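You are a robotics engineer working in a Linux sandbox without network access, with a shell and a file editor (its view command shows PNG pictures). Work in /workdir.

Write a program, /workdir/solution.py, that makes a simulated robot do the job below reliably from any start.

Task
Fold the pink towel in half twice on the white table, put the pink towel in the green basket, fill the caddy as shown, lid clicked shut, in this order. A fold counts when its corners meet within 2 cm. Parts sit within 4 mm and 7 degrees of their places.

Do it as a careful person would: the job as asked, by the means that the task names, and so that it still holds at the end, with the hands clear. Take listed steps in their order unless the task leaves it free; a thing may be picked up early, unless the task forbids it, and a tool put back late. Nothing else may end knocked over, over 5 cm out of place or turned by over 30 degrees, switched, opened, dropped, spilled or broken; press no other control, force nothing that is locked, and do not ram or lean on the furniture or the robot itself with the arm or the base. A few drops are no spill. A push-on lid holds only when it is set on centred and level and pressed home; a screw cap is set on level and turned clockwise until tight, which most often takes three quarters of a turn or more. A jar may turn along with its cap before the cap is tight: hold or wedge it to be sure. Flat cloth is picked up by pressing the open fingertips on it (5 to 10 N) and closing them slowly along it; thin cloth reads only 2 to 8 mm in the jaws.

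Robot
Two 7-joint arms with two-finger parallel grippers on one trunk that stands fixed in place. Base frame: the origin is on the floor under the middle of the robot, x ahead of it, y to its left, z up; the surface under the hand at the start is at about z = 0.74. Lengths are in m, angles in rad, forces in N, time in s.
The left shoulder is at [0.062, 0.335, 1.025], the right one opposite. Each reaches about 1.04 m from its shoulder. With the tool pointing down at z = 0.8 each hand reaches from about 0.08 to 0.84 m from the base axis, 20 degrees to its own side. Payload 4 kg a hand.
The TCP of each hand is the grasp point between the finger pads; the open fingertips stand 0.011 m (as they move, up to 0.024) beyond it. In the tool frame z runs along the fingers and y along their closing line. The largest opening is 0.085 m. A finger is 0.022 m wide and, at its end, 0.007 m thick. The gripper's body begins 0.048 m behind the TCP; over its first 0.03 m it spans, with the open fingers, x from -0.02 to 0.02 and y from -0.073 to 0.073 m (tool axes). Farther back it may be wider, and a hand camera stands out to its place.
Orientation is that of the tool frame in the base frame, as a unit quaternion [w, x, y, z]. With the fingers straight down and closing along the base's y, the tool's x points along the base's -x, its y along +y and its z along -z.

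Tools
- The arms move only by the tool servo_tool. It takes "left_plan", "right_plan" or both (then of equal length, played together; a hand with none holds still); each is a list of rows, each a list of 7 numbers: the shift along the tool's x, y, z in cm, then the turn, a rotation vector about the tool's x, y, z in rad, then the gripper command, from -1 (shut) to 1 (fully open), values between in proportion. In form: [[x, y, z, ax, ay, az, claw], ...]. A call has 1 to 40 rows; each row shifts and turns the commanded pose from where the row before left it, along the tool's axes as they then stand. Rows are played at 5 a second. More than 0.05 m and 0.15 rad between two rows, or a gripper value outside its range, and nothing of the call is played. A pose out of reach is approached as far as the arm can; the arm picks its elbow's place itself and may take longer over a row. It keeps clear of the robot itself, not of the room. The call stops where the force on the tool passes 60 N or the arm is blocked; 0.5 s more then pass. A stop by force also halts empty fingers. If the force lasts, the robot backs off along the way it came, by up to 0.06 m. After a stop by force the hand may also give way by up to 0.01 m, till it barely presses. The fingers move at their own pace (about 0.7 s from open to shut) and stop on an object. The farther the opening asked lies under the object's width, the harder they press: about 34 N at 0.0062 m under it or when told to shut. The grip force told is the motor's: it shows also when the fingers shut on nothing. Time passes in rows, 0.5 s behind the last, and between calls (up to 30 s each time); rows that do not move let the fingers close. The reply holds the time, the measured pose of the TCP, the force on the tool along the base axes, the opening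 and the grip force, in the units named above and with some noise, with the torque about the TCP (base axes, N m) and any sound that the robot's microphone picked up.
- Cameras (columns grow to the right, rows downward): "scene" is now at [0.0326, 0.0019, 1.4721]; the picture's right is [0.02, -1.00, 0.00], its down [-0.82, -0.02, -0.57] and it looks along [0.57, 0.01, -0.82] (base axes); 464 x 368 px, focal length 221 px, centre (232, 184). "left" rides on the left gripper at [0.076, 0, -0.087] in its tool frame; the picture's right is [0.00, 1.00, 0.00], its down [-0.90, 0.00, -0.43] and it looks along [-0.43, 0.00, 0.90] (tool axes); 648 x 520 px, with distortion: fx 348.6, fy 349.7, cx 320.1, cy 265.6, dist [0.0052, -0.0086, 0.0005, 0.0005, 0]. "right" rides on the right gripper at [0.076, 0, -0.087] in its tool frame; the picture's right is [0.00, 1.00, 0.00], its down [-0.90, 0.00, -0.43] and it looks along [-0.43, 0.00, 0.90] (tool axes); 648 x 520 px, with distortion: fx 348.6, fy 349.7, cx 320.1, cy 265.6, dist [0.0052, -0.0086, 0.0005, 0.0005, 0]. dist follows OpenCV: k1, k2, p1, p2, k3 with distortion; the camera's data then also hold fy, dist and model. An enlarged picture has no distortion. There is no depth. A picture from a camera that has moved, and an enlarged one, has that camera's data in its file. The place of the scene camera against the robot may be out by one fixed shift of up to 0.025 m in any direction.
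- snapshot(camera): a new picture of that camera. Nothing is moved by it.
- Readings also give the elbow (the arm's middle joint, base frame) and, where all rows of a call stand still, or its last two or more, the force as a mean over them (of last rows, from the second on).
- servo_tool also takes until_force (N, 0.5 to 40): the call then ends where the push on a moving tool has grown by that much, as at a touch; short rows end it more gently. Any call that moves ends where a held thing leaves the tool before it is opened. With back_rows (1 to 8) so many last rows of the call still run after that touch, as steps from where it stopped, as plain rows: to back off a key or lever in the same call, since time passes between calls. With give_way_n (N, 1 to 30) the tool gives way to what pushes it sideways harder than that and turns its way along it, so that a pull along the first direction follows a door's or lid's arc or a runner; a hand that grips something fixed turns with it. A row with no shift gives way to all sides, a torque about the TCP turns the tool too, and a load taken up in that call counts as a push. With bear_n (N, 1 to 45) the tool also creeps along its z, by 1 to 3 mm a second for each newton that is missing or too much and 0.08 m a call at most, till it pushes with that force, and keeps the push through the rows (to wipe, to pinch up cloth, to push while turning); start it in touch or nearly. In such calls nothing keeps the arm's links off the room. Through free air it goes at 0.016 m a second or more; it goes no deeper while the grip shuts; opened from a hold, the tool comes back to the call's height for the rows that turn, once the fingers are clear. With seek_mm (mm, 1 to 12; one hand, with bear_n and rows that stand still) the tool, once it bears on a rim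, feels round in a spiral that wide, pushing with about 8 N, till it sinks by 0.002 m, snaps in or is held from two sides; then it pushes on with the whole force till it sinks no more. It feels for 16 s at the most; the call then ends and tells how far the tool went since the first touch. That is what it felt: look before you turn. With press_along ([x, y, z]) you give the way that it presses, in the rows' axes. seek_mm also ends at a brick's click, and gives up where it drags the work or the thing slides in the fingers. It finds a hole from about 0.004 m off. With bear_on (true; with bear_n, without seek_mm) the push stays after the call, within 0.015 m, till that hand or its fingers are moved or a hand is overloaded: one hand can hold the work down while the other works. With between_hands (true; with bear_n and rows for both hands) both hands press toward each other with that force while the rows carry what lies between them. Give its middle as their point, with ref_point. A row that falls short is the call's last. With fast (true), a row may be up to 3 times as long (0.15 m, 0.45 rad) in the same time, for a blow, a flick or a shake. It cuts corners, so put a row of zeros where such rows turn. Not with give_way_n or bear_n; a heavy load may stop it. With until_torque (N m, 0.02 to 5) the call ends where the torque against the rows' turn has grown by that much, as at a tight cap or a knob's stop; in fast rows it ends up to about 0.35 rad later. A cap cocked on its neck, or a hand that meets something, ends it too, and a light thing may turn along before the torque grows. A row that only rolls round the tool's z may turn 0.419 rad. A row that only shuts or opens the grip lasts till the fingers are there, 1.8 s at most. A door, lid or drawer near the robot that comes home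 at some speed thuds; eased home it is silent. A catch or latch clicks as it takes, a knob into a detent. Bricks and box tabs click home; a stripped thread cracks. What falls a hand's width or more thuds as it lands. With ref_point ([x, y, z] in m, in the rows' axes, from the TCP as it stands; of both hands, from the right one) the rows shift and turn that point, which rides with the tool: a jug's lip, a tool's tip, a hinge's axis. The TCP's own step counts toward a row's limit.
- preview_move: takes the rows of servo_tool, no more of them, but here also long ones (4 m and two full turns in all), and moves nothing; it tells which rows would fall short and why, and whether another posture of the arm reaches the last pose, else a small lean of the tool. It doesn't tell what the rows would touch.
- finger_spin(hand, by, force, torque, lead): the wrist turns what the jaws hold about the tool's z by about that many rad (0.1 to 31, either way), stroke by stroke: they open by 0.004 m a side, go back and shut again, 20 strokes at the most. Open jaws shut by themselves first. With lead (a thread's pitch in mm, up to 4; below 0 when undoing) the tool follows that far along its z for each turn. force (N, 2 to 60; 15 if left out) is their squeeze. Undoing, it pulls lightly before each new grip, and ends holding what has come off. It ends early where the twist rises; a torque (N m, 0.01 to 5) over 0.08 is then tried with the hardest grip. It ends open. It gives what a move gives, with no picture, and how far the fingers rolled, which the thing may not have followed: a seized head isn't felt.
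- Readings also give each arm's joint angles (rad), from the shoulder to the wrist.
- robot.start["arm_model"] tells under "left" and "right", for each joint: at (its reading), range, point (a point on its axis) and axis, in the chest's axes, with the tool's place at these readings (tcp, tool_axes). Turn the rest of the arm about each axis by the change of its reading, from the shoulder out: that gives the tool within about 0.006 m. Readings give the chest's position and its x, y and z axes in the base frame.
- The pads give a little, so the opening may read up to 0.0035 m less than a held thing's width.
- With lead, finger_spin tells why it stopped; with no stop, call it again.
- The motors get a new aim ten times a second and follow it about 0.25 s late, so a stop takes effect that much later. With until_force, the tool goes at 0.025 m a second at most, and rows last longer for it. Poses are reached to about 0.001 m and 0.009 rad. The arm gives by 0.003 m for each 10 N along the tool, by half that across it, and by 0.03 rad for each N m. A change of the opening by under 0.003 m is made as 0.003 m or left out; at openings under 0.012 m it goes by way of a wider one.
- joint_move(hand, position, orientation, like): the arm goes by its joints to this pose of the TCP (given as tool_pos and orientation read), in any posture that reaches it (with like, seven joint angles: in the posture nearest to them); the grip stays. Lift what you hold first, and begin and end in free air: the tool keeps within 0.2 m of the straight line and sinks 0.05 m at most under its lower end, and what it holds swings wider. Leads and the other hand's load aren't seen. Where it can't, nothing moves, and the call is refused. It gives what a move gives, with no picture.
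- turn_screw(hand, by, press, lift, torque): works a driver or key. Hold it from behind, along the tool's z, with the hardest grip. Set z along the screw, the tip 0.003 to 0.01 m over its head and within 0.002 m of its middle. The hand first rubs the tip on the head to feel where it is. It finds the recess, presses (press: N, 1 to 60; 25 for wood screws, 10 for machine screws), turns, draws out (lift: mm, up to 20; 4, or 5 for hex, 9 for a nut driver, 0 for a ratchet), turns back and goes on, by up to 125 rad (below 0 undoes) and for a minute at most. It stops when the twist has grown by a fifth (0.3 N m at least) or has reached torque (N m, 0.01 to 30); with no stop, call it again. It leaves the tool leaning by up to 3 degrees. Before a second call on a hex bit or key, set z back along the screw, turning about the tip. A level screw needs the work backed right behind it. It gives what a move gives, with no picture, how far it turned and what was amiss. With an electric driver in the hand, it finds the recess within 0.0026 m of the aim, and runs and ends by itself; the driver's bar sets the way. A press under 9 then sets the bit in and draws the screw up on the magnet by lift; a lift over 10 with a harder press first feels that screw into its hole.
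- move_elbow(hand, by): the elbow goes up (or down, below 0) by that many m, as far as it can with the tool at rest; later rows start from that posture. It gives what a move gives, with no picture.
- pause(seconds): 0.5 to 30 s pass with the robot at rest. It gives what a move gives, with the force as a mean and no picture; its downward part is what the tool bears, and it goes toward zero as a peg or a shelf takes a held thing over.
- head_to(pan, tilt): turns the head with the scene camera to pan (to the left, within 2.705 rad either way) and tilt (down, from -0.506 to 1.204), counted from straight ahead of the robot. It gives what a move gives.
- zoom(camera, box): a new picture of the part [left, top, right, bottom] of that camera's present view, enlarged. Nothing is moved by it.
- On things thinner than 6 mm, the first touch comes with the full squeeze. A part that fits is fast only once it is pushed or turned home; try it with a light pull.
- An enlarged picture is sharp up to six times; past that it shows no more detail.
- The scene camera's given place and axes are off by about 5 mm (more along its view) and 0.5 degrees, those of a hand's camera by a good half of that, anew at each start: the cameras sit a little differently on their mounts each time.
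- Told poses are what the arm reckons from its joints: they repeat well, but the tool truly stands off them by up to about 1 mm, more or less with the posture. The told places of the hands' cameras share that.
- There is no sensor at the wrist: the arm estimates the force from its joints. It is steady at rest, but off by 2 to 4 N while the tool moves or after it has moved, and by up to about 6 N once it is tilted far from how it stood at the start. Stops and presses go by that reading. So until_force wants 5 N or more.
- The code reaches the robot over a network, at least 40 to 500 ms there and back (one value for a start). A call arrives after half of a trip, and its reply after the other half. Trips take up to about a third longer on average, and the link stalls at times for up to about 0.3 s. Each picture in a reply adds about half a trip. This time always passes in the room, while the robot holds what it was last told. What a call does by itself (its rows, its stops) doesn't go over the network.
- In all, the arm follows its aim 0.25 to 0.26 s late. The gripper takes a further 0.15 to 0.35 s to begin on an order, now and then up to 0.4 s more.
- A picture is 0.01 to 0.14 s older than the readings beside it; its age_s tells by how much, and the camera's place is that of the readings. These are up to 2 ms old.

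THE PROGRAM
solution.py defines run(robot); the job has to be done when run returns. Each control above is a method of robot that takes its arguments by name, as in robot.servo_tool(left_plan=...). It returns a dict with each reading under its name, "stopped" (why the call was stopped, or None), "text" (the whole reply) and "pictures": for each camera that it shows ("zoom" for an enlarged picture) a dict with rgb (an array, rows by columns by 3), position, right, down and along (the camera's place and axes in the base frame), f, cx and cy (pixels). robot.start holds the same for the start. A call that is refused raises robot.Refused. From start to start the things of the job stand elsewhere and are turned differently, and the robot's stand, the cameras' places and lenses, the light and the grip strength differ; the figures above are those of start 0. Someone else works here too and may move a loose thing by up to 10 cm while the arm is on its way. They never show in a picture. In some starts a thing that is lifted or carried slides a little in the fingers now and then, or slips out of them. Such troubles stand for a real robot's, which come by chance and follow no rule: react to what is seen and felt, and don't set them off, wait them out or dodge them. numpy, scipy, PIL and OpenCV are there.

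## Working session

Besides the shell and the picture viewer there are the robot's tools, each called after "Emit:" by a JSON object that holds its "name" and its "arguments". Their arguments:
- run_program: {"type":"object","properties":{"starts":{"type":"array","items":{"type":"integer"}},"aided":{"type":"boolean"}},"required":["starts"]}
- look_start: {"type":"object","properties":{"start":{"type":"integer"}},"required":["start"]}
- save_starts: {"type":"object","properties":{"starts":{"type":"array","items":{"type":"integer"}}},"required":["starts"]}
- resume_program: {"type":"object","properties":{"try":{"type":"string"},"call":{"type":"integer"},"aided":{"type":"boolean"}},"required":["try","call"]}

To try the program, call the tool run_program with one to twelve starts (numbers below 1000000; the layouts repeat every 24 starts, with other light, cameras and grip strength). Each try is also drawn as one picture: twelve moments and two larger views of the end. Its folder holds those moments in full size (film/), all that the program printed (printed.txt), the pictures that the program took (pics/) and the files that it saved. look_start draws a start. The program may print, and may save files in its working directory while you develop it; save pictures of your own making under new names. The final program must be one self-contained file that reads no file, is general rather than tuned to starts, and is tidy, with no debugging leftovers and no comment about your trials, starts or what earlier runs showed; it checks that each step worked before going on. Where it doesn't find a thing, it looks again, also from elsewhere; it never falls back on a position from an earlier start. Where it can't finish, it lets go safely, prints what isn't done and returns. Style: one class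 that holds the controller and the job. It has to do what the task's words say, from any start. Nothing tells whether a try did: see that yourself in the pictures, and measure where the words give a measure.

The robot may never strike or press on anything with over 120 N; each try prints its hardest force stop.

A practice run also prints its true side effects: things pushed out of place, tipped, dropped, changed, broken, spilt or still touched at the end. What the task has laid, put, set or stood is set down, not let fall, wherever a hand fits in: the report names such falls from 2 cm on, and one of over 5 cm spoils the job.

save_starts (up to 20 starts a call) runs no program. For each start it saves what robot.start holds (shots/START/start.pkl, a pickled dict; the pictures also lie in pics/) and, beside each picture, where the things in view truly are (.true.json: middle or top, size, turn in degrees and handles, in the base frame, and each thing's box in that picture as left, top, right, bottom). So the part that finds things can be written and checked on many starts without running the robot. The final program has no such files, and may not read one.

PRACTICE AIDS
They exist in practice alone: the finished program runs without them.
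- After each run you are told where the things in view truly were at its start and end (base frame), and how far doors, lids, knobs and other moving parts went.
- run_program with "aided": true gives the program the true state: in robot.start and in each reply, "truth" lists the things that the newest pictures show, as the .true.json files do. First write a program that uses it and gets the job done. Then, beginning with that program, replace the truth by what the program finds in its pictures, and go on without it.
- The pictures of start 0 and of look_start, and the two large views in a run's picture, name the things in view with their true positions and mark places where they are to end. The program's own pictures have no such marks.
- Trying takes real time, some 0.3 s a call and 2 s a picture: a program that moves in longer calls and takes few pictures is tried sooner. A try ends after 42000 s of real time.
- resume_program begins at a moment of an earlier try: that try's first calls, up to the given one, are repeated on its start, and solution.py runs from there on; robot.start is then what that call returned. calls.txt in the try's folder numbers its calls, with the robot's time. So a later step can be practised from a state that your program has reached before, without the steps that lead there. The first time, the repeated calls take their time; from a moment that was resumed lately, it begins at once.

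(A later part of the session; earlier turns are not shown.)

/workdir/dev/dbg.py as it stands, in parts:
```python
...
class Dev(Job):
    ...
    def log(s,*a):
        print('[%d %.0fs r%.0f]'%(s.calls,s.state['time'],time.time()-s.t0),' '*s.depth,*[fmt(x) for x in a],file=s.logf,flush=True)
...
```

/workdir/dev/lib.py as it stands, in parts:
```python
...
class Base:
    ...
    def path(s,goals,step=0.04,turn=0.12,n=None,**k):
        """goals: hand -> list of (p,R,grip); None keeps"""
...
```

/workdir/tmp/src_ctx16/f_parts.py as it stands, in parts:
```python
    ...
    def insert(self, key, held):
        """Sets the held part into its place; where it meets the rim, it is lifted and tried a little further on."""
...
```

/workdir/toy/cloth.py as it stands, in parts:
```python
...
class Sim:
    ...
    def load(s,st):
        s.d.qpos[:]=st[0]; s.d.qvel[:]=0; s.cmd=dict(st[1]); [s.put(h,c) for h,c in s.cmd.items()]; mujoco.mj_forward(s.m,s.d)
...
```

```bash
cd /workdir; cat dev/dbg.py; cat dev/tw.py; for s in 19 2 0 5; do echo == $s; grep -B12 -m1 'could not be carried' runs/073_start$s/log.txt | cut -c1-330; done
```

```text
import os, time, pickle, sys, traceback
LAYOUTS=np.array([[0.473, 0.22, 0.521, -0.319], [0.479, 0.34, 0.529, -0.356], [0.424, 0.423, 0.453, -0.273], [0.515, 0.506, 0.549, -0.132], [0.473, 0.264, 0.532, -0.273], [0.392, 0.378, 0.427, -0.282], [0.507, 0.388, 0.559, -0.274], [0.416, 0.31, 0.47, -0.32], [0.522, 0.251, 0.573, -0.357], [0.505, 0.333, 0.561, -0.355], [0.456, 0.418, 0.503, -0.248], [0.463, 0.36, 0.52, -0.316], [0.409, 0.326, 0.462, -0.325], [0.516, 0.428, 0.586, -0.244], [0.489, 0.419, 0.509, -0.261], [0.416, 0.336, 0.494, -0.355], [0.527, 0.295, 0.544, -0.336], [0.41, 0.602, 0.479, -0.041], [0.526, 0.603, 0.554, 0.016], [0.451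, 0.39, 0.517, -0.307], [0.462, 0.342, 0.523, -0.31], [0.527, 0.315, 0.56, -0.353], [0.53, 0.296, 0.573, -0.362], [0.386, 0.478, 0.422, -0.144]])

NAMES={'dish':'blue soap dish','soap':'yellow soap','lid':'soap dish lid','mug':'red tooth mug','tube':'toothpaste tube','comb':'wooden comb','brush':'orange toothbrush','caddy':'wash caddy'}
HT={'dish':.0195,'soap':.027,'lid':.023,'mug':.088,'tube':.124,'comb':.15,'brush':.178,'caddy':.036}
def fmt(v):
    if isinstance(v,SimpleNamespace): return '<'+' '.join(k+'='+fmt(x) for k,x in vars(v).items() if k in('tip','angle','flaw','inward','space','neighbour'))+'>'
    if isinstance(v,dict): return '{'+' '.join('%s:%s'%(k,fmt(x)) for k,x in list(v.items())[:4])+'}' if 'rgb' not in v else 'pic'
    if isinstance(v,(list,tuple)): return '('+' '.join(fmt(x) for x in v[:5])+')'
    if isinstance(v,np.ndarray): return '['+' '.join('%.4g'%round(x,4) for x in v.ravel())+']' if v.size<=6 else 'A'
    if isinstance(v,float): return '%.4g'%v
    return 'f' if callable(v) else str(v)
class Dev(Job):
    def __init__(s,robot):
        s.t0=time.time(); s.calls=0; s.logf=open('log.txt','w'); s.depth=0; s.known={}; s.state=dict(robot.start)
        if 'scene' not in robot.start.get('pictures',{}): robot.start['pictures']=robot.snapshot(camera='scene')['pictures']; s.calls=1
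        super().__init__(robot); s.note(robot.start)
        for h in HANDS:
            if s.state[h+'_opening']<0.083: s.opening[h]=0. if s.state[h+'_gripper_force']>3 else s.state[h+'_opening']
        try:
            v=[*s.known['green basket']['centre'][:2],*s.known['grey toiletries tray']['centre'][:2]]; s.layout=int(np.argmin(np.linalg.norm(LAYOUTS-v,axis=1)))
        except KeyError: s.layout=-1
    def note(s,r):
        for t in r.get('truth') or []:
            if 'centre' in t: s.known[t['name']]={**t,'call':s.calls}
    def log(s,*a):
        print('[%d %.0fs r%.0f]'%(s.calls,s.state['time'],time.time()-s.t0),' '*s.depth,*[fmt(x) for x in a],file=s.logf,flush=True)
    def T(s,key):
        t=s.known.get(NAMES.get(key,key)); return t if t and t['call']>=s.calls-1 else None
    def err(s,key,pose):
        t=s.T(key)
        if t is None or pose is None: return 'n/a'
        c=placed(pose,[0,-0.0025*(key=='brush'),HT[key]/2])
        return 'err%s yaw%.0f tilt%.1f/%d'%(fmt(((c-t['centre'])*1000).round(1)),math.degrees(wrap(heading(pose[1][:,0])-math.radians(t['yaw']),math.pi)),math.degrees(math.acos(min(pose[1][2,2],1))),t['tilt'])
    def call(s,name,**k):
        s.calls+=1; r=super().call(name,**k); s.note(r)
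        if name in ('snapshot','zoom'):
            f=sys._getframe(1)
            while f.f_code.co_name in('picture','look','overview','wrapped','<listcomp>','<dictcomp>','see_towel'): f=f.f_back
            p=r['pictures']['zoom' if name=='zoom' else k['camera']]; os.makedirs('my',exist_ok=True); n='my/%03d_%s'%(s.calls,f.f_code.co_name)
            cv2.imwrite(n+'.png',p['rgb'][:,:,::-1]); pickle.dump(({a:v for a,v in p.items() if a!='rgb'},r.get('truth'),{h:s.pose(h) for h in HANDS},k['camera']),open(n+'.pkl','wb'))
            t=s.T('pink towel')
            if t and not s.filled and s.caddy is None and t['call']==s.calls: s.log('TOWEL',' '.join(fmt(np.array(c)) for c in t['own_corners']),'open',t.get('lies_open'),'top',t.get('top_z'),'SPREAD',max(math.dist(a[:2],b[:2]) for a in t['own_corners'] for b in t['own_corners']))
        else:
            with open('moves.pkl','ab') as f: pickle.dump((s.calls,name,k,None,{a:b for a,b in r.items() if a not in ('pictures','truth')}),f)
        extra=[l for l in r['text'].split('\n') if not l.startswith(('left_','right_','chest','head','time','taken','left joints allow','right joints allow','stops so far','hardest press')) and 'cx and cy' not in l]
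        if extra: s.log('>',name,' | '.join(e[:110] for e in extra))
        return r
    def snap(s,tag=None):
        if s.lane is not None: s.overview(s.lane.middle,0.3)
def traced(name,after=None):
    f=getattr(Job,name)
    def wrapped(s,*a,**k):
        if not after: s.log(name,*[x for x in a if not isinstance(x,tuple)])
        s.depth+=1
        try: r=f(s,*a,**k)
        except Exception as e: s.depth-=1; s.log('!!',name,repr(e)); raise
        s.depth-=1
        if after: s.log(name,*after(s,r,*a,**k))
        return r
    setattr(Dev,name,wrapped)
for n in 'fold turn_round survey clear_lane set_aside move_caddy pick insert press_lid fill lift_towel opposite_corner lift_by hang_anew spread_out hang_and_lay put_in_basket slide_basket hands_free let_go'.split(): traced(n)
traced('find_basket',lambda s,r,*a:(s.basket,s.T('green basket') and s.T('green basket')['centre']))
traced('mark_lane',lambda s,r:(s.lane.left,s.lane.right,s.lane.front,s.lane.middle))
traced('find_parts',lambda s,r,*a:('missing',r,'; '.join(k+' '+s.err(k,p) for k,p in s.loose.items())))
traced('seen',lambda s,r,key,*a:(key,s.err(key,r)))
traced('best_grip',lambda s,r,key:(key,r))
traced('close_in',lambda s,r,key,a:(key,a,'->',r,s.tips('right')))
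traced('still_there',lambda s,r,key,p,b:(key,r,s.err(key,p)))
traced('measure_caddy',lambda s,r:(s.err('caddy',s.caddy),s.mount['right']*1000))
traced('in_hand',lambda s,r,key,h:(key,'held',r[0][0],'same' if r[0] is h else '','gap',s.gap('right'),s.err(key,composed(s.pose('right'),r[0])),'| caddy',s.err('caddy',s.caddy),'| foot',composed(s.pose('right'),r[0])[0][2]-TABLE_Z))
traced('check_seat',lambda s,r,key,b:(key,s.err(key,seated(PARTS[key],s.caddy))))
traced('take_corners',lambda s,r,c,*a,**k:('gaps',[s.gap(h) for h in c],'bite',[s.bite[h] for h in c],'shift',s.scene_shift))
traced('seen_anew',lambda s,r,h,c,z:(h,c.tip,'->',r))
traced('gather',lambda s,r,hands,w:([s.gap(h) for h in hands],[s.tips(h) for h in hands]))
traced('carry',lambda s,r,w,*a:([s.gap(h) for h in w[0]],[s.tips(h) for h in w[0]]))
traced('near_corners',lambda s,r,*a:(r,))
traced('trail',lambda s,r,l:(l,'true',np.sort(np.linalg.norm(np.array(s.known['pink towel']['own_corners'])-s.tips('left'),axis=1)).round(3)))
traced('upper_corner',lambda s,r:(r,))
traced('rectangle',lambda s,r,*a:(list(r),'sides',np.linalg.norm(r-np.roll(r,1,0),axis=1)))
traced('check_corners',lambda s,r,*a:(r,))
def guarded(s,f):
    try: f()
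    except Exception as e: s.log('END',traceback.format_exc()); print('END',repr(e))
def K(s): return np.array(s.known['pink towel']['own_corners'])
def name_corners(s):
    c=K(s); o=np.argsort(-c[:,1]); l=sorted(o[:2],key=lambda i:c[i,2]); pair={0:1,1:0,2:3,3:2}
    s.ids=[l[0],l[1],pair[l[1]],pair[l[0]]]
def spread(c): return max(math.dist(a[:2],b[:2]) for a in c for b in c)
def report(s,tag):
    c=K(s)[s.ids]
    if tag=='fold1': s.log('##',tag,'D-A',((c[1]-c[0])*1000).round(),'C-B',((c[2]-c[3])*1000).round(),'AB %.0f'%(1000*math.dist(c[0],c[3])))
    else: s.log('##',tag,'A',c[0],'D C B',*[((x-c[0])*1000).round() for x in c[1:]],'spread %.0f'%(1000*spread(c)))
    return c
RUN=int(os.getcwd().split('/')[-1].split('_')[0]) if os.getcwd().split('/')[-1][:3].isdigit() else 0
def state9(s):
    s.lane=SimpleNamespace(left=.2035,right=-.205,front=.395,middle=np.array([.545,.0335])); s.basket=(np.array([.505,.336]),np.array([.218,.247]),.07); s.scene_shift=np.array([.003,.006])
def framed(s,tag,inward):
    c=K(s)[s.ids]; R=turn([0,0,-inward])[:2,:2]
    s.log('##',tag,'A',c[0],'(in,left) D C B',*[(np.append(R@(x-c[0])[:2],x[2]-c[0][2])*1000).round() for x in c[1:]],'spread %.0f'%(1000*spread(c)))
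def state0(s):
    s.lane=SimpleNamespace(left=.1814,right=-.1678,front=.3682,middle=np.array([.5182,-.0052])); s.basket=(np.array([.4766,.3131]),np.array([.2167,.2461]),-.083); s.scene_shift=np.array([-0.021,0.002])
    s.bite={h:0.016 for h in HANDS}
def peek(s,target,yaw,elev,dist,lean=0.0):
    """camera on the side yaw of the target"""
    axes=tool_axes(yaw,-lean*way(yaw)); cam=target+dist*at(math.cos(elev)*way(yaw),math.sin(elev))
    tips=cam-axes@(CAMERA_PLACE-[0,0,fingertip(FULL_OPENING)])
    w=s.reaching('left',tips,yaw,-lean*way(yaw),FULL_OPENING)
    if s.tips('left')[2]<0.95 and abs(wrap(yaw_and_lean(s.pose('left')[1])[0]-yaw))<1.2: s.move('left',*w)
    else: s.swing('left',*w); s.move('left',*w)
    place,axes=s.pose('left'); d=(target-place)@axes-CAMERA_PLACE; z=d@[-0.43,0,0.9]
    u,v=320+349*d[1]/z,265+349*(d@[-0.9,0,-0.43])/z; u,v=np.clip(u,120,528),np.clip(v,96,424)
    s.call('zoom',camera='left',box=[float(u-120),float(v-96),float(u+120),float(v+96)])
def rect_err(s,r,tag):
    c=K(s); s.log('##',tag,'seen-true',*[((min(r,key=lambda p:math.dist(p,x[:2]))-x[:2])*1000).round() for x in c[s.ids]],'sides',(np.linalg.norm(r-np.roll(r,1,0),axis=1)*1000).round())
def name_flat(s):
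    c=K(s); o=np.argsort(c[:,0]); l=max(o[:2],key=lambda i:c[i,1]); s.ids=[l,3-l,3-(l^1),l^1]   # A near left (inner), D far left (outer), C far right (outer), B near right
    s.log('## flat',*c[s.ids])
def state21(s):
    s.lane=SimpleNamespace(left=.1797,right=-.23,front=.4163,middle=np.array([.5663,-.0203])); s.basket=(np.array([.525,.3171]),np.array([.2175,.2466]),.1419); s.scene_shift=np.array([-0.0141,0.0079])
    s.bite={h:0.016 for h in HANDS}
def stacked(s,tag,yaw):
    """offsets in the stack's frame (x toward the open edge, y toward the second crease)"""
    c=K(s)[s.ids]; R=turn([0,0,-yaw])[:2,:2]; v=[np.append(R@(x-c[0])[:2],x[2]-c[0][2])*1000 for x in c]
    s.log('##',tag,'yaw %.0f'%math.degrees(yaw),'A',c[0],'D C B',*[x.round() for x in v[1:]],'C-B',(v[2]-v[3])[:2].round(),'spread %.0f'%(1000*spread(c)))
def watch_folds(s,peeks=True):
    rect,fold,check=s.rectangle,s.fold,s.check_corners
    def rect2(middle,shape):
        r=None
        try: r=rect(middle,shape)
        finally:
            if shape is OPEN: name_flat(s)
            elif shape is HALVED: report(s,'fold1')
            else: stacked(s,'fold2',0.33 if r is None else heading(r[2]-r[1]))
        rect_err(s,r,'rect'); return r
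    def check2(c,limit):
        try: c=check(c,limit)
        finally:
            if c.tip[1]>s.lane.left: stacked(s,'basket',heading(c.inward)-0.75*math.pi)
        if peeks:
            out=heading(-c.inward); t=at(c.tip+0.008*c.inward,0.755)
            peek(s,t,-math.pi/2,1.55,0.2)
            for yaw,elev,dist in ((out,0.85,0.2),): peek(s,t,yaw,elev,dist,0.25)
        return c
    s.rectangle=rect2; s.check_corners=check2
def pairs(s,tag,snap=True):
    if snap: s.snap()
    c=K(s)[s.ids]; A,D,C,B=c; d=lambda p,q:'%s=%.0f'%(fmt(((p-q)*1000).round()),1000*math.dist(p[:2],q[:2]))
    s.log('##',tag,'gap',s.gap('left'),'A',((A-s.tips('left'))*1000).round(),'A-D',d(A,D),'B-C',d(B,C),'B-A',d(B,A),'C-D',d(C,D),'spread %.0f'%(1000*spread(c)))
def reach(s,tag):
    s.snap(); c=K(s)[s.ids]; p=s.tips('left')-0.025*s.pose('left')[1][:,2]; r=np.linalg.norm(c-p,axis=1)*1000
    s.log('##',tag,'gap',s.gap('left'),'ADCB',*[(x*1000).round() for x in c-s.tips('left')],'A-D %.0f B-C %.0f C-D %.0f'%(r[0]-r[1],r[3]-r[2],r[2]-r[1]))
def top_view(s,yaw=-math.pi/2):
    s.look('left',at(K(s)[:,:2].mean(0)*0.5+0.5*np.array(s.known['pink towel']['centre'][:2]),0.755),0.26,yaw)
== 19
[92 225s r1885]    let_go right left
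[101 246s r1985]   TOWEL [0.654 -0.075 0.747] [0.66 0.184 0.743] [0.331 0.197 0.75] [0.318 -0.052 0.747] open 1 top 0.751 SPREAD 0.4223
[103 254s r2002]   TOWEL [0.654 -0.075 0.747] [0.66 0.184 0.743] [0.331 0.197 0.75] [0.318 -0.052 0.747] open 1 top 0.751 SPREAD 0.4223
[103 254s r2002]  rectangle ([0.3268 0.1917] [0.3213 -0.0663] [0.6593 -0.0734] [0.6647 0.1846]) sides [0.338 0.258 0.338 0.258]
[103 254s r2002]  ## flat [0.331 0.197 0.75] [0.66 0.184 0.743] [0.654 -0.075 0.747] [0.318 -0.052 0.747]
[103 254s r2002]  ## parity 2
[103 254s r2002]  ## rect seen-true [-4 -5] [5 1] [5 2] [3 -14] sides [338 258 338 258]
[103 254s r2002]  fold <> A
[110 282s r2102]    gather (0.004 0.0044) ([0.4971 0.1427 0.7431] [0.4929 -0.0245 0.7438])
[110 282s r2102]   take_corners gaps (0.004 0.0044) bite (0 0) shift [-0.0145 0.0057]
[111 289s r2182]   carry (0.0036 0.004) ([0.6543 0.1427 0.9215] [0.6541 -0.0304 0.9221])
[113 292s r2204]    > servo_tool right hand out of reach, approached as far as the arm can: row 3 (row 3: the arm would meet the robot's body; 
[113 292s r2204]   !! carry RuntimeError('the towel could not be carried: a hand fell short')
== 2
[127 291s r2026]   TOWEL [0.622 -0.051 0.747] [0.627 0.207 0.743] [0.299 0.219 0.748] [0.286 -0.034 0.749] open 0.99 top 0.749 SPREAD 0.421
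[129 299s r2042]   TOWEL [0.622 -0.051 0.747] [0.627 0.207 0.743] [0.299 0.219 0.748] [0.286 -0.034 0.749] open 0.99 top 0.749 SPREAD 0.421
[129 299s r2042]  rectangle ([0.2932 0.2164] [0.2862 -0.0415] [0.624 -0.0507] [0.6311 0.2072]) sides [0.338 0.258 0.338 0.258]
[129 299s r2042]  ## flat [0.299 0.219 0.748] [0.627 0.207 0.743] [0.622 -0.051 0.747] [0.286 -0.034 0.749]
[129 299s r2042]  ## parity 2
[129 299s r2042]  ## rect seen-true [-6 -3] [4 0] [2 0] [0 -7] sides [338 258 338 258]
[129 299s r2042]  fold <> A
[136 325s r2128]    gather (0.0056 0.0044) ([0.4637 0.1665 0.7434] [0.4592 -0.0008 0.7424])
[136 325s r2128]   take_corners gaps (0.0056 0.0044) bite (0 0) shift [-0.0116 -0.0048]
[137 336s r2231]    > servo_tool right hand out of reach, approached as far as the arm can: row 22 (row 22: the arm would meet the robot's body
[137 336s r2231]   carry (0.0052 0.004) ([0.6226 0.171 0.9227] [0.6103 -0.0003 0.9219])
[139 339s r2256]    > servo_tool right hand out of reach, approached as far as the arm can: row 1 (row 1: the arm would meet the robot's body; 
[139 339s r2256]   !! carry RuntimeError('the towel could not be carried: a hand fell short')
== 0
[106 261s r1853]    let_go right left
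[115 281s r1935]   TOWEL [0.676 -0.111 0.746] [0.656 0.147 0.743] [0.332 0.135 0.754] [0.339 -0.11 0.749] open 0.97 top 0.76 SPREAD 0.4229
[117 289s r1955]   TOWEL [0.676 -0.111 0.746] [0.656 0.147 0.743] [0.332 0.135 0.754] [0.339 -0.11 0.749] open 0.97 top 0.76 SPREAD 0.4229
[117 289s r1955]  rectangle ([0.3197 0.1236] [0.3382 -0.1337] [0.6754 -0.1095] [0.6568 0.1479]) sides [0.338 0.258 0.338 0.258]
[117 289s r1955]  ## flat [0.332 0.135 0.754] [0.656 0.147 0.743] [0.676 -0.111 0.746] [0.339 -0.11 0.749]
[117 289s r1955]  ## parity 2
[117 289s r1955]  ## rect seen-true [-12 -11] [1 1] [-1 2] [-1 -24] sides [338 258 338 258]
[117 289s r1955]  fold <> A
[124 317s r2044]    gather (0.0041 0.0043) ([0.4944 0.0907 0.743] [0.5064 -0.0773 0.7424])
[124 317s r2044]   take_corners gaps (0.0041 0.0043) bite (0 0) shift [-0.0236 0.002]
[125 325s r2137]   carry (0.0041 0.0043) ([0.6746 0.0817 0.9232] [0.6752 -0.0918 0.9235])
[127 331s r2184]    > servo_tool stopped in row 15 (left hand): the arm was blocked (arm near the other arm); the commanded pose is now the mea
[127 331s r2184]   !! carry RuntimeError('the towel could not be carried: stopped in row 15 (left hand): the arm was blocked (arm near the other arm); the commanded pose is now the measured one')
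== 5
[212 634s r4640]    carry (0.0036 0.0036) ([0.2943 0.1678 0.7679] [0.2937 -0.0536 0.7696])
[212 634s r4640]    let_go right left
[221 658s r4723]   TOWEL [0.594 -0.088 0.746] [0.608 0.17 0.743] [0.278 0.191 0.749] [0.257 -0.057 0.745] open 1 top 0.75 SPREAD 0.4215
[223 666s r4740]   TOWEL [0.594 -0.088 0.746] [0.608 0.17 0.743] [0.278 0.191 0.749] [0.257 -0.057 0.745] open 1 top 0.75 SPREAD 0.4215
[223 666s r4740]  rectangle ([0.2718 0.1892] [0.2567 -0.0683] [0.5941 -0.0882] [0.6092 0.1694]) sides [0.338 0.258 0.338 0.258]
[223 666s r4740]  ## flat [0.278 0.191 0.749] [0.608 0.17 0.743] [0.594 -0.088 0.746] [0.257 -0.057 0.745]
[223 666s r4740]  ## parity 2
[223 666s r4740]  ## rect seen-true [-6 -2] [1 -1] [0 -0] [-0 -11] sides [338 258 338 258]
[223 666s r4740]  fold <> A
[230 696s r4845]    gather (0.004 0.004) ([0.441 0.1342 0.743] [0.4316 -0.0332 0.7433])
[230 696s r4845]   take_corners gaps (0.004 0.004) bite (0 0) shift [-0.0047 -0.0118]
[231 701s r4909]    > servo_tool the right forearm leant on something, up to 57 N | stopped in row 1 (right hand): the arm was blocked (forearm on the other arm); the commanded pose is now the m
[231 701s r4909]   !! carry RuntimeError('the towel could not be carried: stopped in row 1 (right hand): the arm was blocked (forearm on the other arm); the commanded pose is now the measured one')
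```

```bash
cd /workdir; cat > tmp/mvs.py <<'E'
import pickle,sys,numpy as np
def moves(d):
    out=[]
    with open(d+'/moves.pkl','rb') as f:
        while True:
            try: out.append(pickle.load(f))
            except EOFError: return out
if __name__=='__main__':
    d='runs/'+sys.argv[1]; a,b=int(sys.argv[2]),int(sys.argv[3])
    for n,name,k,_,r in moves(d):
        if a<=n<=b:
            print(n,name,{x:(len(y) if x.endswith('plan') else y if not isinstance(y,list) else np.round(y,2).tolist()) for x,y in k.items()})
            for h in ('left','right'): print('    ',h,np.round(r[h+'_tool_pos'],3),'q',np.round(r[h+'_joint angles'],2),'elb',np.round(r[h+'_elbow'],2))
            ex=[l for l in r['text'].split('\n') if not l.startswith(('left_','right_','chest','head','time','taken','left joints allow','right joints allow','stops so far','hardest press')) and 'cx and cy' not in l]
            if ex: print('   >',' | '.join(ex)[:900])
E
python3 tmp/mvs.py 073_start19 104 113;  python3 tmp/mvs.py 073_start2 136 139; python3 tmp/mvs.py 073_start0 124 127; python3 tmp/mvs.py 073_start5 224 231; echo OK ONES; python3 tmp/mvs.py 073_start22 93 96
```

```text
104 joint_move {'hand': 'left', 'position': [0.5, 0.2, 1.0], 'orientation': [-0.0, 0.71, 0.7, 0.0], 'like': [0.28, 0.39, 0.0, 1.52, 0.0, 1.23, -1.83]}
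     left [0.498 0.204 1.001] q [ 0.3   0.38  0.04  1.52 -0.02  1.23 -1.81] elb [0.21 0.29 1.42]
     right [ 0.38 -0.33  1.08] q [ 0.13  0.02  0.13  1.73 -0.    1.39  0.01] elb [ 0.07 -0.33  1.44]
105 joint_move {'hand': 'right', 'position': [0.49, -0.09, 1.01], 'orientation': [0.0, -0.7, 0.71, -0.0], 'like': [0.51, 0.47, 0.0, 1.35, 0.0, 1.32, -2.11]}
     left [0.498 0.204 1.001] q [ 0.3   0.38  0.04  1.52 -0.02  1.23 -1.81] elb [0.21 0.29 1.42]
     right [ 0.492 -0.086  1.01 ] q [ 0.52  0.47  0.02  1.35 -0.01  1.32 -2.09] elb [ 0.23 -0.24  1.4 ]
106 servo_tool {'left_plan': 5, 'right_plan': 5}
     left [0.497 0.144 0.849] q [ 0.41  0.62  0.02  1.68 -0.01  0.85 -1.94] elb [0.29 0.24 1.37]
     right [ 0.493 -0.026  0.85 ] q [ 0.63  0.71  0.03  1.48 -0.02  0.95 -2.19] elb [ 0.29 -0.17  1.34]
107 servo_tool {'left_plan': 2, 'right_plan': 2}
     left [0.497 0.144 0.795] q [ 0.42  0.7   0.03  1.74 -0.02  0.69 -1.94] elb [0.31 0.22 1.35]
     right [ 0.493 -0.026  0.794] q [ 0.62  0.79  0.03  1.53 -0.03  0.81 -2.17] elb [ 0.31 -0.16  1.32]
108 servo_tool {'left_plan': 8, 'right_plan': 8, 'until_force': 14}
     left [0.498 0.144 0.765] q [ 0.41  0.76  0.02  1.75 -0.02  0.62 -1.92] elb [0.33 0.22 1.33]
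     right [ 0.494 -0.025  0.765] q [ 0.62  0.84  0.01  1.55 -0.    0.75 -2.21] elb [ 0.32 -0.15  1.3 ]
109 servo_tool {'left_plan': 6, 'right_plan': 6}
     left [0.499 0.143 0.767] q [ 0.41  0.76  0.02  1.75 -0.03  0.63 -1.92] elb [0.33 0.22 1.33]
     right [ 0.495 -0.024  0.768] q [ 0.62  0.84  0.01  1.54 -0.    0.75 -2.2 ] elb [ 0.32 -0.15  1.31]
110 servo_tool {'left_plan': 5, 'right_plan': 5}
     left [0.497 0.143 0.767] q [ 0.41  0.75  0.02  1.76 -0.03  0.61 -1.92] elb [0.33 0.22 1.33]
     right [ 0.493 -0.024  0.768] q [ 0.62  0.84  0.01  1.54 -0.    0.75 -2.2 ] elb [ 0.32 -0.15  1.3 ]
111 servo_tool {'left_plan': 22, 'right_plan': 22}
     left [0.63  0.143 0.922] q [ 1.25  1.27  0.86  2.26 -0.62 -1.13 -2.32] elb [ 0.2  -0.05  1.15]
     right [ 0.63  -0.03   0.923] q [ 1.67  1.72  1.44  2.03 -0.24 -0.37 -3.08] elb [0.03 0.08 0.96]
112 pause {'seconds': 1.0}
     left [0.63  0.143 0.922] q [ 1.25  1.27  0.86  2.26 -0.62 -1.13 -2.32] elb [ 0.2  -0.05  1.15]
     right [ 0.63  -0.03   0.923] q [ 1.67  1.73  1.44  2.03 -0.25 -0.37 -3.08] elb [0.03 0.08 0.95]
113 servo_tool {'left_plan': 15, 'right_plan': 15}
     left [0.585 0.142 0.891] q [ 1.32  1.37  0.77  2.33 -0.77 -1.2  -2.38] elb [ 0.17 -0.07  1.11]
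     right [ 0.592 -0.028  0.893] q [ 1.77  1.76  1.34  2.06 -0.53 -0.33 -2.87] elb [-0.01  0.08  0.94]
   > right hand out of reach, approached as far as the arm can: row 3 (row 3: the arm would meet the robot's body; short by 0.006 m and 0.0 rad)
136 servo_tool {'left_plan': 5, 'right_plan': 5}
     left [0.464 0.167 0.767] q [ 0.36  0.7  -0.03  1.9   0.02  0.53 -1.94] elb [0.32 0.24 1.35]
     right [ 0.459 -0.001  0.766] q [ 0.7   0.82  0.03  1.6  -0.03  0.72 -2.26] elb [ 0.3  -0.14  1.31]
137 servo_tool {'left_plan': 22, 'right_plan': 22}
     left [0.599 0.171 0.923] q [ 1.13  1.2   0.69  2.38 -0.65 -1.36 -2.25] elb [ 0.23 -0.02  1.17]
     right [ 0.587 -0.     0.926] q [ 1.73  2.08  1.98  2.05 -2.06  0.75 -1.43] elb [0.01 0.03 0.82]
   > right hand out of reach, approached as far as the arm can: row 22 (row 22: the arm would meet the robot's body; short by 0.012 m and 0.122 rad)
138 pause {'seconds': 1.0}
     left [0.599 0.171 0.923] q [ 1.13  1.2   0.69  2.38 -0.65 -1.36 -2.26] elb [ 0.23 -0.02  1.17]
     right [ 0.587 -0.     0.926] q [ 1.73  2.08  1.98  2.05 -2.06  0.75 -1.43] elb [0.02 0.03 0.82]
139 servo_tool {'left_plan': 18, 'right_plan': 18}
     left [0.595 0.171 0.914] q [ 0.8   1.1   0.24  2.37 -0.67 -1.67 -1.94] elb [0.33 0.06 1.21]
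     right [ 0.587 -0.001  0.926] q [ 1.73  2.08  1.98  2.05 -2.06  0.75 -1.43] elb [0.02 0.03 0.82]
   > right hand out of reach, approached as far as the arm can: row 1 (row 1: the arm would meet the robot's body; short by 0.01 m and 0.07 rad)
124 servo_tool {'left_plan': 5, 'right_plan': 5}
     left [0.494 0.091 0.767] q [ 0.51  0.78  0.01  1.68 -0.01  0.67 -2.13] elb [0.32 0.19 1.32]
     right [ 0.506 -0.077  0.766] q [ 0.53  0.82  0.02  1.61 -0.01  0.72 -2.  ] elb [ 0.33 -0.18  1.31]
125 servo_tool {'left_plan': 22, 'right_plan': 22}
     left [0.651 0.082 0.924] q [ 1.1   1.09  0.52  2.09 -0.78 -1.19 -1.87] elb [0.24 0.   1.22]
     right [ 0.651 -0.092  0.924] q [ 1.51  1.6   1.29  2.12 -0.43 -0.65 -2.81] elb [0.1  0.09 1.01]
126 pause {'seconds': 1.0}
     left [0.651 0.082 0.924] q [ 1.1   1.09  0.52  2.09 -0.78 -1.18 -1.87] elb [0.24 0.   1.22]
     right [ 0.651 -0.092  0.924] q [ 1.51  1.6   1.29  2.12 -0.43 -0.65 -2.81] elb [0.1  0.09 1.01]
127 servo_tool {'left_plan': 16, 'right_plan': 16}
     left [0.472 0.079 0.798] q [ 1.21  0.95  0.24  2.36 -0.9  -0.94 -1.86] elb [0.19 0.01 1.27]
     right [ 0.471 -0.092  0.799] q [ 1.63  1.16  0.87  2.41 -0.32 -0.59 -2.6 ] elb [0.04 0.06 1.19]
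   > stopped in row 15 (left hand): the arm was blocked (arm near the other arm); the commanded pose is now the measured one
224 joint_move {'hand': 'left', 'position': [0.44, 0.2, 1.0], 'orientation': [0.0, 0.73, 0.69, 0.0], 'like': [0.34, 0.28, 0.0, 1.68, 0.0, 1.18, -1.85]}
     left [0.444 0.196 1.001] q [ 0.38  0.27  0.05  1.69 -0.02  1.18 -1.83] elb [0.17 0.29 1.43]
     right [ 0.38 -0.33  1.08] q [ 0.29  0.02  0.3   1.73 -0.    1.39  0.01] elb [ 0.07 -0.33  1.45]
225 joint_move {'hand': 'right', 'position': [0.43, -0.09, 1.01], 'orientation': [-0.0, -0.69, 0.73, -0.0], 'like': [0.57, 0.33, 0.0, 1.56, 0.0, 1.24, -2.2]}
     left [0.444 0.196 1.001] q [ 0.38  0.28  0.05  1.69 -0.02  1.18 -1.83] elb [0.17 0.29 1.43]
     right [ 0.426 -0.094  1.011] q [ 0.59  0.34  0.02  1.56 -0.01  1.24 -2.18] elb [ 0.18 -0.26  1.42]
226 servo_tool {'left_plan': 5, 'right_plan': 5}
     left [0.438 0.135 0.849] q [ 0.48  0.53  0.    1.86  0.    0.76 -1.99] elb [0.25 0.24 1.39]
     right [ 0.431 -0.035  0.849] q [ 0.68  0.61  0.02  1.7  -0.02  0.83 -2.28] elb [ 0.25 -0.18  1.37]
227 servo_tool {'left_plan': 2, 'right_plan': 2}
     left [0.44  0.135 0.795] q [ 0.48  0.63  0.01  1.91 -0.    0.6  -1.98] elb [0.28 0.22 1.36]
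     right [ 0.43  -0.035  0.795] q [ 0.68  0.7   0.01  1.74 -0.    0.7  -2.3 ] elb [ 0.28 -0.16  1.35]
228 servo_tool {'left_plan': 8, 'right_plan': 8, 'until_force': 14}
     left [0.441 0.135 0.765] q [ 0.48  0.7   0.01  1.92 -0.01  0.52 -1.97] elb [0.3  0.21 1.35]
     right [ 0.431 -0.034  0.765] q [ 0.68  0.76  0.01  1.76 -0.01  0.62 -2.3 ] elb [ 0.29 -0.15  1.33]
229 servo_tool {'left_plan': 6, 'right_plan': 6}
     left [0.442 0.134 0.767] q [ 0.47  0.7   0.    1.92 -0.01  0.52 -1.96] elb [0.3  0.21 1.35]
     right [ 0.432 -0.033  0.767] q [ 0.67  0.76  0.01  1.75 -0.01  0.63 -2.29] elb [ 0.29 -0.15  1.33]
230 servo_tool {'left_plan': 5, 'right_plan': 5}
     left [0.441 0.134 0.767] q [ 0.48  0.7   0.01  1.92 -0.01  0.52 -1.97] elb [0.3  0.21 1.35]
     right [ 0.432 -0.033  0.767] q [ 0.68  0.76  0.01  1.75 -0.01  0.63 -2.29] elb [ 0.29 -0.15  1.33]
231 servo_tool {'left_plan': 22, 'right_plan': 22}
     left [0.442 0.134 0.768] q [ 1.    0.83  0.81  1.94 -0.88  0.77 -1.17] elb [0.24 0.07 1.31]
     right [ 0.438 -0.037  0.774] q [ 1.07  0.82  0.66  1.78 -0.72  0.78 -1.69] elb [ 0.22 -0.06  1.31]
   > the right forearm leant on something, up to 57 N | stopped in row 1 (right hand): the arm was blocked (forearm on the other arm); the commanded pose is now the measured one
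OK ONES
93 servo_tool {'left_plan': 5, 'right_plan': 5}
     left [0.568 0.057 0.768] q [ 0.51  0.92  0.03  1.36 -0.03  0.86 -2.05] elb [0.35 0.17 1.28]
     right [ 0.57  -0.11   0.767] q [ 0.41  0.88  0.02  1.44 -0.03  0.81 -1.94] elb [ 0.36 -0.2   1.29]
94 servo_tool {'left_plan': 22, 'right_plan': 22}
     left [0.708 0.058 0.922] q [ 0.88  1.06  0.3   1.88 -0.75 -1.2  -1.61] elb [0.3  0.05 1.23]
     right [ 0.708 -0.112  0.924] q [ 1.33  1.54  1.25  2.01 -0.43 -0.74 -2.7 ] elb [0.17 0.08 1.03]
95 pause {'seconds': 1.0}
     left [0.708 0.059 0.922] q [ 0.88  1.06  0.3   1.88 -0.75 -1.21 -1.62] elb [0.3  0.05 1.23]
     right [ 0.708 -0.113  0.923] q [ 1.33  1.53  1.24  2.01 -0.43 -0.73 -2.69] elb [0.17 0.08 1.03]
96 servo_tool {'left_plan': 15, 'right_plan': 15}
     left [0.488 0.058 0.773] q [ 0.86  0.8  -0.01  2.17 -1.05 -0.61 -1.34] elb [0.26 0.1  1.32]
     right [ 0.488 -0.113  0.772] q [ 1.28  0.92  0.73  2.32  0.03 -0.43 -2.52] elb [ 0.16 -0.01  1.28]
```

```bash
cd /workdir; for s in 18 17 0 22 13; do echo "== $s"; for c in $(grep -E '\] +carry' runs/073_start$s/log.txt | awk '{print $1}' | tr -d '['); do :; done; python3 - <<E
import sys,re,numpy as np
sys.path.insert(0,'tmp')
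from mvs import moves
L=open('runs/073_start$s/log.txt').read().split('\n')
st=[int(l.split()[0][1:]) for l in L if re.search(r'\] +fold <',l)]
M=moves('runs/073_start$s')
for a in st:
    ms=[m for m in M if m[0]>a]
    i=[j for j,m in enumerate(ms) if m[1]=='pause'][0]
    for j in (i-2,i-1,i+1):
        n,name,k,_,r=ms[j]
        print(n,name,len(k.get('left_plan',[])),'t%.1f'%(r['time']-ms[j-1][4]['time']),*[h[0]+' %s elb %s'%(np.round(r[h+'_joint angles'],1),np.round(r[h+'_elbow'],2)) for h in ('left','right')])
    print()
E
done; python3 -c "
import pickle;s=pickle.load(open('shots/0/start.pkl','rb'));print(s['arm_model']['right'])"; grep -h '## fold1' runs/066*/log.txt | cut -c1-120
```

```text
== 18
203 servo_tool 22 t5.7 l [-0.6  1.1 -0.5  2.2  0.3 -1.5 -1.1] elb [0.38 0.54 1.21] r [ 1.5  1.8  1.7  1.  -0.3  0.5 -3.1] elb [0.11 0.08 0.94]
204 move_elbow 0 t1.8 l [-0.3  1.  -0.1  2.2  0.2 -1.6 -1.4] elb [0.4  0.43 1.24] r [ 1.5  1.8  1.7  1.  -0.3  0.5 -3.1] elb [0.11 0.08 0.94]
206 servo_tool 16 t4.1 l [-0.2  0.7 -0.   2.5  0.2 -0.7 -1.5] elb [0.33 0.4  1.34] r [ 1.6  1.3  1.   1.3 -0.6  0.7 -2.3] elb [0.05 0.07 1.15]

235 servo_tool 20 t4.9 l [-1.   1.5 -0.9  2.1  0.6 -1.1 -0.6] elb [0.29 0.68 1.05] r [ 1.5  1.9  1.7  1.2 -0.6  0.2 -2.9] elb [0.08 0.07 0.89]
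236 move_elbow 0 t4.6 l [ 0.3  1.4  0.8  2.2  0.1 -1.9 -2.3] elb [0.46 0.21 1.1 ] r [ 1.5  1.9  1.7  1.2 -0.6  0.2 -2.9] elb [0.08 0.07 0.89]
238 servo_tool 12 t3.4 l [-0.1  0.9  0.3  2.5  0.7 -1.2 -1.8] elb [0.4  0.38 1.27] r [ 1.6  1.2  0.9  1.4 -0.6  0.2 -2.3] elb [0.06 0.07 1.15]

== 17
124 servo_tool 19 t4.8 l [-0.5  0.7 -0.5  2.5 -0.  -1.1 -1.3] elb [0.28 0.45 1.36] r [ 1.6  1.2  1.1  1.4  0.2  0.4 -3.1] elb [0.04 0.06 1.17]
125 move_elbow 0 t1.1 l [-0.4  0.6 -0.3  2.5  0.  -1.1 -1.4] elb [0.28 0.43 1.37] r [ 1.6  1.2  1.1  1.4  0.2  0.4 -3.1] elb [0.04 0.06 1.17]
127 servo_tool 15 t3.6 l [-0.2  0.5 -0.1  2.5 -0.2 -0.  -1.2] elb [0.26 0.37 1.39] r [ 1.4  1.   0.5  1.3 -0.3  0.8 -2.5] elb [0.14 0.01 1.26]

154 servo_tool 16 t4.9 l [-1.   1.1 -1.   2.5 -0.  -1.  -0.7] elb [0.26 0.64 1.23] r [ 1.7  1.2  1.1  1.5  0.1  0.1 -3. ] elb [0.03 0.06 1.17]
155 move_elbow 0 t1.4 l [-0.8  0.9 -0.8  2.5  0.1 -1.  -1. ] elb [0.27 0.58 1.28] r [ 1.7  1.2  1.1  1.5  0.1  0.1 -3. ] elb [0.04 0.06 1.17]
157 servo_tool 12 t3.0 l [-0.7  0.7 -0.6  2.5 -0.2 -0.2 -1. ] elb [0.25 0.5  1.35] r [ 1.3  0.9  0.4  1.5 -0.2  0.4 -2.5] elb [ 0.15 -0.01  1.28]

== 0
124 servo_tool 5 t2.3 l [ 0.5  0.8  0.   1.7 -0.   0.7 -2.1] elb [0.32 0.19 1.32] r [ 0.5  0.8  0.   1.6 -0.   0.7 -2. ] elb [ 0.33 -0.18  1.31]
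125 servo_tool 22 t8.6 l [ 1.1  1.1  0.5  2.1 -0.8 -1.2 -1.9] elb [0.24 0.   1.22] r [ 1.5  1.6  1.3  2.1 -0.4 -0.7 -2.8] elb [0.1  0.09 1.01]
127 servo_tool 16 t3.7 l [ 1.2  1.   0.2  2.4 -0.9 -0.9 -1.9] elb [0.19 0.01 1.27] r [ 1.6  1.2  0.9  2.4 -0.3 -0.6 -2.6] elb [0.04 0.06 1.19]

200 servo_tool 5 t2.4 l [ 0.5  0.8  0.   1.7 -0.   0.6 -2.2] elb [0.32 0.19 1.33] r [ 0.5  0.8  0.   1.6 -0.   0.7 -2. ] elb [ 0.32 -0.18  1.31]
201 servo_tool 22 t7.7 l [ 1.1  1.1  0.5  2.1 -0.8 -1.2 -1.9] elb [ 0.23 -0.    1.22] r [ 1.5  1.6  1.3  2.1 -0.4 -0.7 -2.8] elb [0.1  0.09 1.01]
203 servo_tool 15 t3.9 l [ 1.   0.8  0.1  2.3 -0.9 -0.6 -1.6] elb [0.21 0.08 1.32] r [ 1.5  0.9  0.8  2.4 -0.1 -0.4 -2.6] elb [0.09 0.01 1.28]

227 servo_tool 8 t3.0 l [ 0.4  0.8 -0.1  1.7 -0.2  0.6 -1.9] elb [0.34 0.22 1.32] r [ 0.3  0.8 -0.2  1.6 -0.1  0.6 -1.8] elb [ 0.36 -0.24  1.31]
228 servo_tool 20 t6.1 l [ 0.6  1.1 -0.   2.1 -0.4 -1.7 -1.6] elb [0.37 0.11 1.2 ] r [ 1.1  1.3  0.6  2.2 -0.5 -1.4 -2.2] elb [0.25 0.03 1.15]
230 servo_tool 12 t3.2 l [ 0.5  1.  -0.4  2.4 -0.6 -1.1 -1.5] elb [0.36 0.16 1.27] r [ 1.1  0.9  0.3  2.4 -0.3 -0.9 -2.2] elb [ 0.23 -0.04  1.28]

== 22
93 servo_tool 5 t1.7 l [ 0.5  0.9  0.   1.4 -0.   0.9 -2.1] elb [0.35 0.17 1.28] r [ 0.4  0.9  0.   1.4 -0.   0.8 -1.9] elb [ 0.36 -0.2   1.29]
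94 servo_tool 22 t7.9 l [ 0.9  1.1  0.3  1.9 -0.7 -1.2 -1.6] elb [0.3  0.05 1.23] r [ 1.3  1.5  1.2  2.  -0.4 -0.7 -2.7] elb [0.17 0.08 1.03]
96 servo_tool 15 t4.0 l [ 0.9  0.8 -0.   2.2 -1.1 -0.6 -1.3] elb [0.26 0.1  1.32] r [ 1.3  0.9  0.7  2.3  0.  -0.4 -2.5] elb [ 0.16 -0.01  1.28]

120 servo_tool 8 t3.5 l [ 0.4  0.9 -0.1  1.4 -0.2  0.7 -2. ] elb [0.36 0.21 1.29] r [ 0.3  0.9 -0.1  1.4 -0.1  0.8 -1.7] elb [ 0.38 -0.25  1.28]
121 servo_tool 20 t5.8 l [ 0.7  1.1  0.1  2.  -0.4 -1.4 -1.6] elb [0.36 0.09 1.2 ] r [ 0.8  1.2  0.4  2.  -0.4 -1.4 -2. ] elb [ 0.33 -0.05  1.18]
123 servo_tool 12 t3.1 l [ 0.5  0.9 -0.3  2.2 -0.6 -0.9 -1.4] elb [0.35 0.17 1.28] r [ 0.8  0.9  0.2  2.3 -0.2 -0.8 -2. ] elb [ 0.3  -0.1   1.29]

== 13
137 servo_tool 5 t6.7 l [ 0.3  0.8  0.   1.6 -0.   0.7 -1.9] elb [0.35 0.25 1.32] r [ 0.6  1.   0.   1.2 -0.   0.9 -2.1] elb [ 0.35 -0.14  1.26]
138 servo_tool 22 t6.2 l [ 1.1  1.3  0.9  2.2 -0.5 -1.1 -2.4] elb [ 0.26 -0.02  1.14] r [ 1.6  1.7  1.5  1.8 -0.2 -0.2 -3.1] elb [0.08 0.08 0.95]
140 servo_tool 15 t4.0 l [ 1.1  0.9  0.6  2.5 -0.1 -0.7 -2.3] elb [0.23 0.05 1.3 ] r [ 1.5  1.   0.8  2.  -0.3 -0.1 -2.4] elb [0.08 0.02 1.26]

164 servo_tool 8 t3.1 l [ 0.1  0.8 -0.1  1.7 -0.2  0.6 -1.8] elb [0.36 0.29 1.32] r [ 0.5  1.  -0.1  1.3 -0.2  0.8 -1.8] elb [ 0.37 -0.17  1.26]
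165 servo_tool 20 t5.5 l [ 0.5  1.2  0.2  2.2 -0.2 -1.7 -1.7] elb [0.41 0.16 1.19] r [ 1.3  1.4  0.9  1.9 -0.7 -0.9 -2.2] elb [0.16 0.07 1.09]
167 servo_tool 12 t3.3 l [ 0.4  0.9 -0.1  2.5 -0.2 -1.1 -1.8] elb [0.37 0.2  1.29] r [ 1.3  1.   0.5  2.1 -0.3 -0.5 -2.3] elb [0.16 0.   1.26]

276 servo_tool 5 t2.4 l [ 0.3  0.8  0.   1.6 -0.   0.7 -1.9] elb [0.35 0.24 1.32] r [ 0.6  1.  -0.   1.3 -0.   0.9 -2.1] elb [ 0.35 -0.14  1.27]
277 servo_tool 22 t6.6 l [ 1.1  1.3  0.9  2.2 -0.5 -1.1 -2.4] elb [ 0.26 -0.02  1.14] r [ 1.6  1.7  1.5  1.8 -0.2 -0.2 -3.1] elb [0.08 0.08 0.95]
279 servo_tool 16 t4.3 l [ 1.   0.9  0.6  2.5 -0.1 -0.7 -2.3] elb [0.23 0.06 1.3 ] r [ 1.5  1.   0.8  2.1 -0.3 -0.1 -2.4] elb [0.08 0.02 1.26]

304 servo_tool 8 t4.4 l [ 0.1  0.8 -0.1  1.7 -0.2  0.6 -1.8] elb [0.36 0.3  1.32] r [ 0.5  1.  -0.1  1.3 -0.2  0.8 -1.9] elb [ 0.37 -0.17  1.27]
305 servo_tool 20 t5.4 l [ 0.5  1.2  0.2  2.2 -0.2 -1.7 -1.8] elb [0.41 0.16 1.2 ] r [ 1.4  1.4  0.9  1.9 -0.7 -0.9 -2.3] elb [0.15 0.08 1.08]
307 servo_tool 12 t3.8 l [ 0.4  0.9 -0.   2.5 -0.2 -1.1 -1.8] elb [0.36 0.2  1.29] r [ 1.3  1.   0.6  2.1 -0.3 -0.5 -2.3] elb [0.15 0.   1.26]

{'at': [0.61575, 0.46304, 1.09293, 1.60343, -0.4187, 1.33326, -2.6077], 'range': [[-3.05433, 3.05433], [-2.19911, 2.19911], [-3.05433, 3.05433], [0.03491, 2.53073], [-3.05433, 3.05433], [-2.04204, 2.04204], [-3.05433, 3.05433]], 'point': [[0.06, -0.33, -0.1284], [0.0631, -0.3344, 0.0], [0.1435, -0.2853, 0.1882], [0.2227, -0.2257, 0.3739], [0.3994, -0.3236, 0.3225], [0.4881, -0.376, 0.2976], [0.4882, -0.3761, 0.1302]], 'axis': [[0.0, 0.0, 1.0], [-0.5776, 0.8163, 0.0], [-0.3646, -0.258, -0.8947], [0.3829, 0.8343, -0.3967], [-0.8364, 0.4954, 0.2346], [0.5093, 0.8606, -0.0016], [0.0002, 0.0017, 1.0]], 'slides': [False, False, False, False, False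, False, False], 'tcp': [0.4882, -0.3763, -0.0119], 'tool_axes': [[-1.0, 0.0004, 0.0002], [0.0004, 1.0, -0.0017], [-0.0002, -0.0017, -1.0]]}
[127 337s r2669]  ## fold1 D-A [7 -5 3] C-B [10 -4 7] AB 257
[127 331s r2506]  ## fold1 D-A [10 -5 1] C-B [12 -6 9] AB 254
[233 657s r6216]  ## fold1 D-A [13 -6 0] C-B [9 -4 12] AB 258
[125 385s r3020]  ## fold1 D-A [8 -6 -1] C-B [2 -7 12] AB 255
[214 570s r5936]  ## fold1 D-A [12 -4 0] C-B [17 3 0] AB 259
[334 895s r9312]  ## fold1 D-A [9 -6 17] C-B [6 -11 5] AB 250
[152 443s r4234]  ## fold1 D-A [12 -4 1] C-B [6 -7 6] AB 254
[285 701s r7452]  ## fold1 D-A [6 1 11] C-B [10 -1 10] AB 256
```

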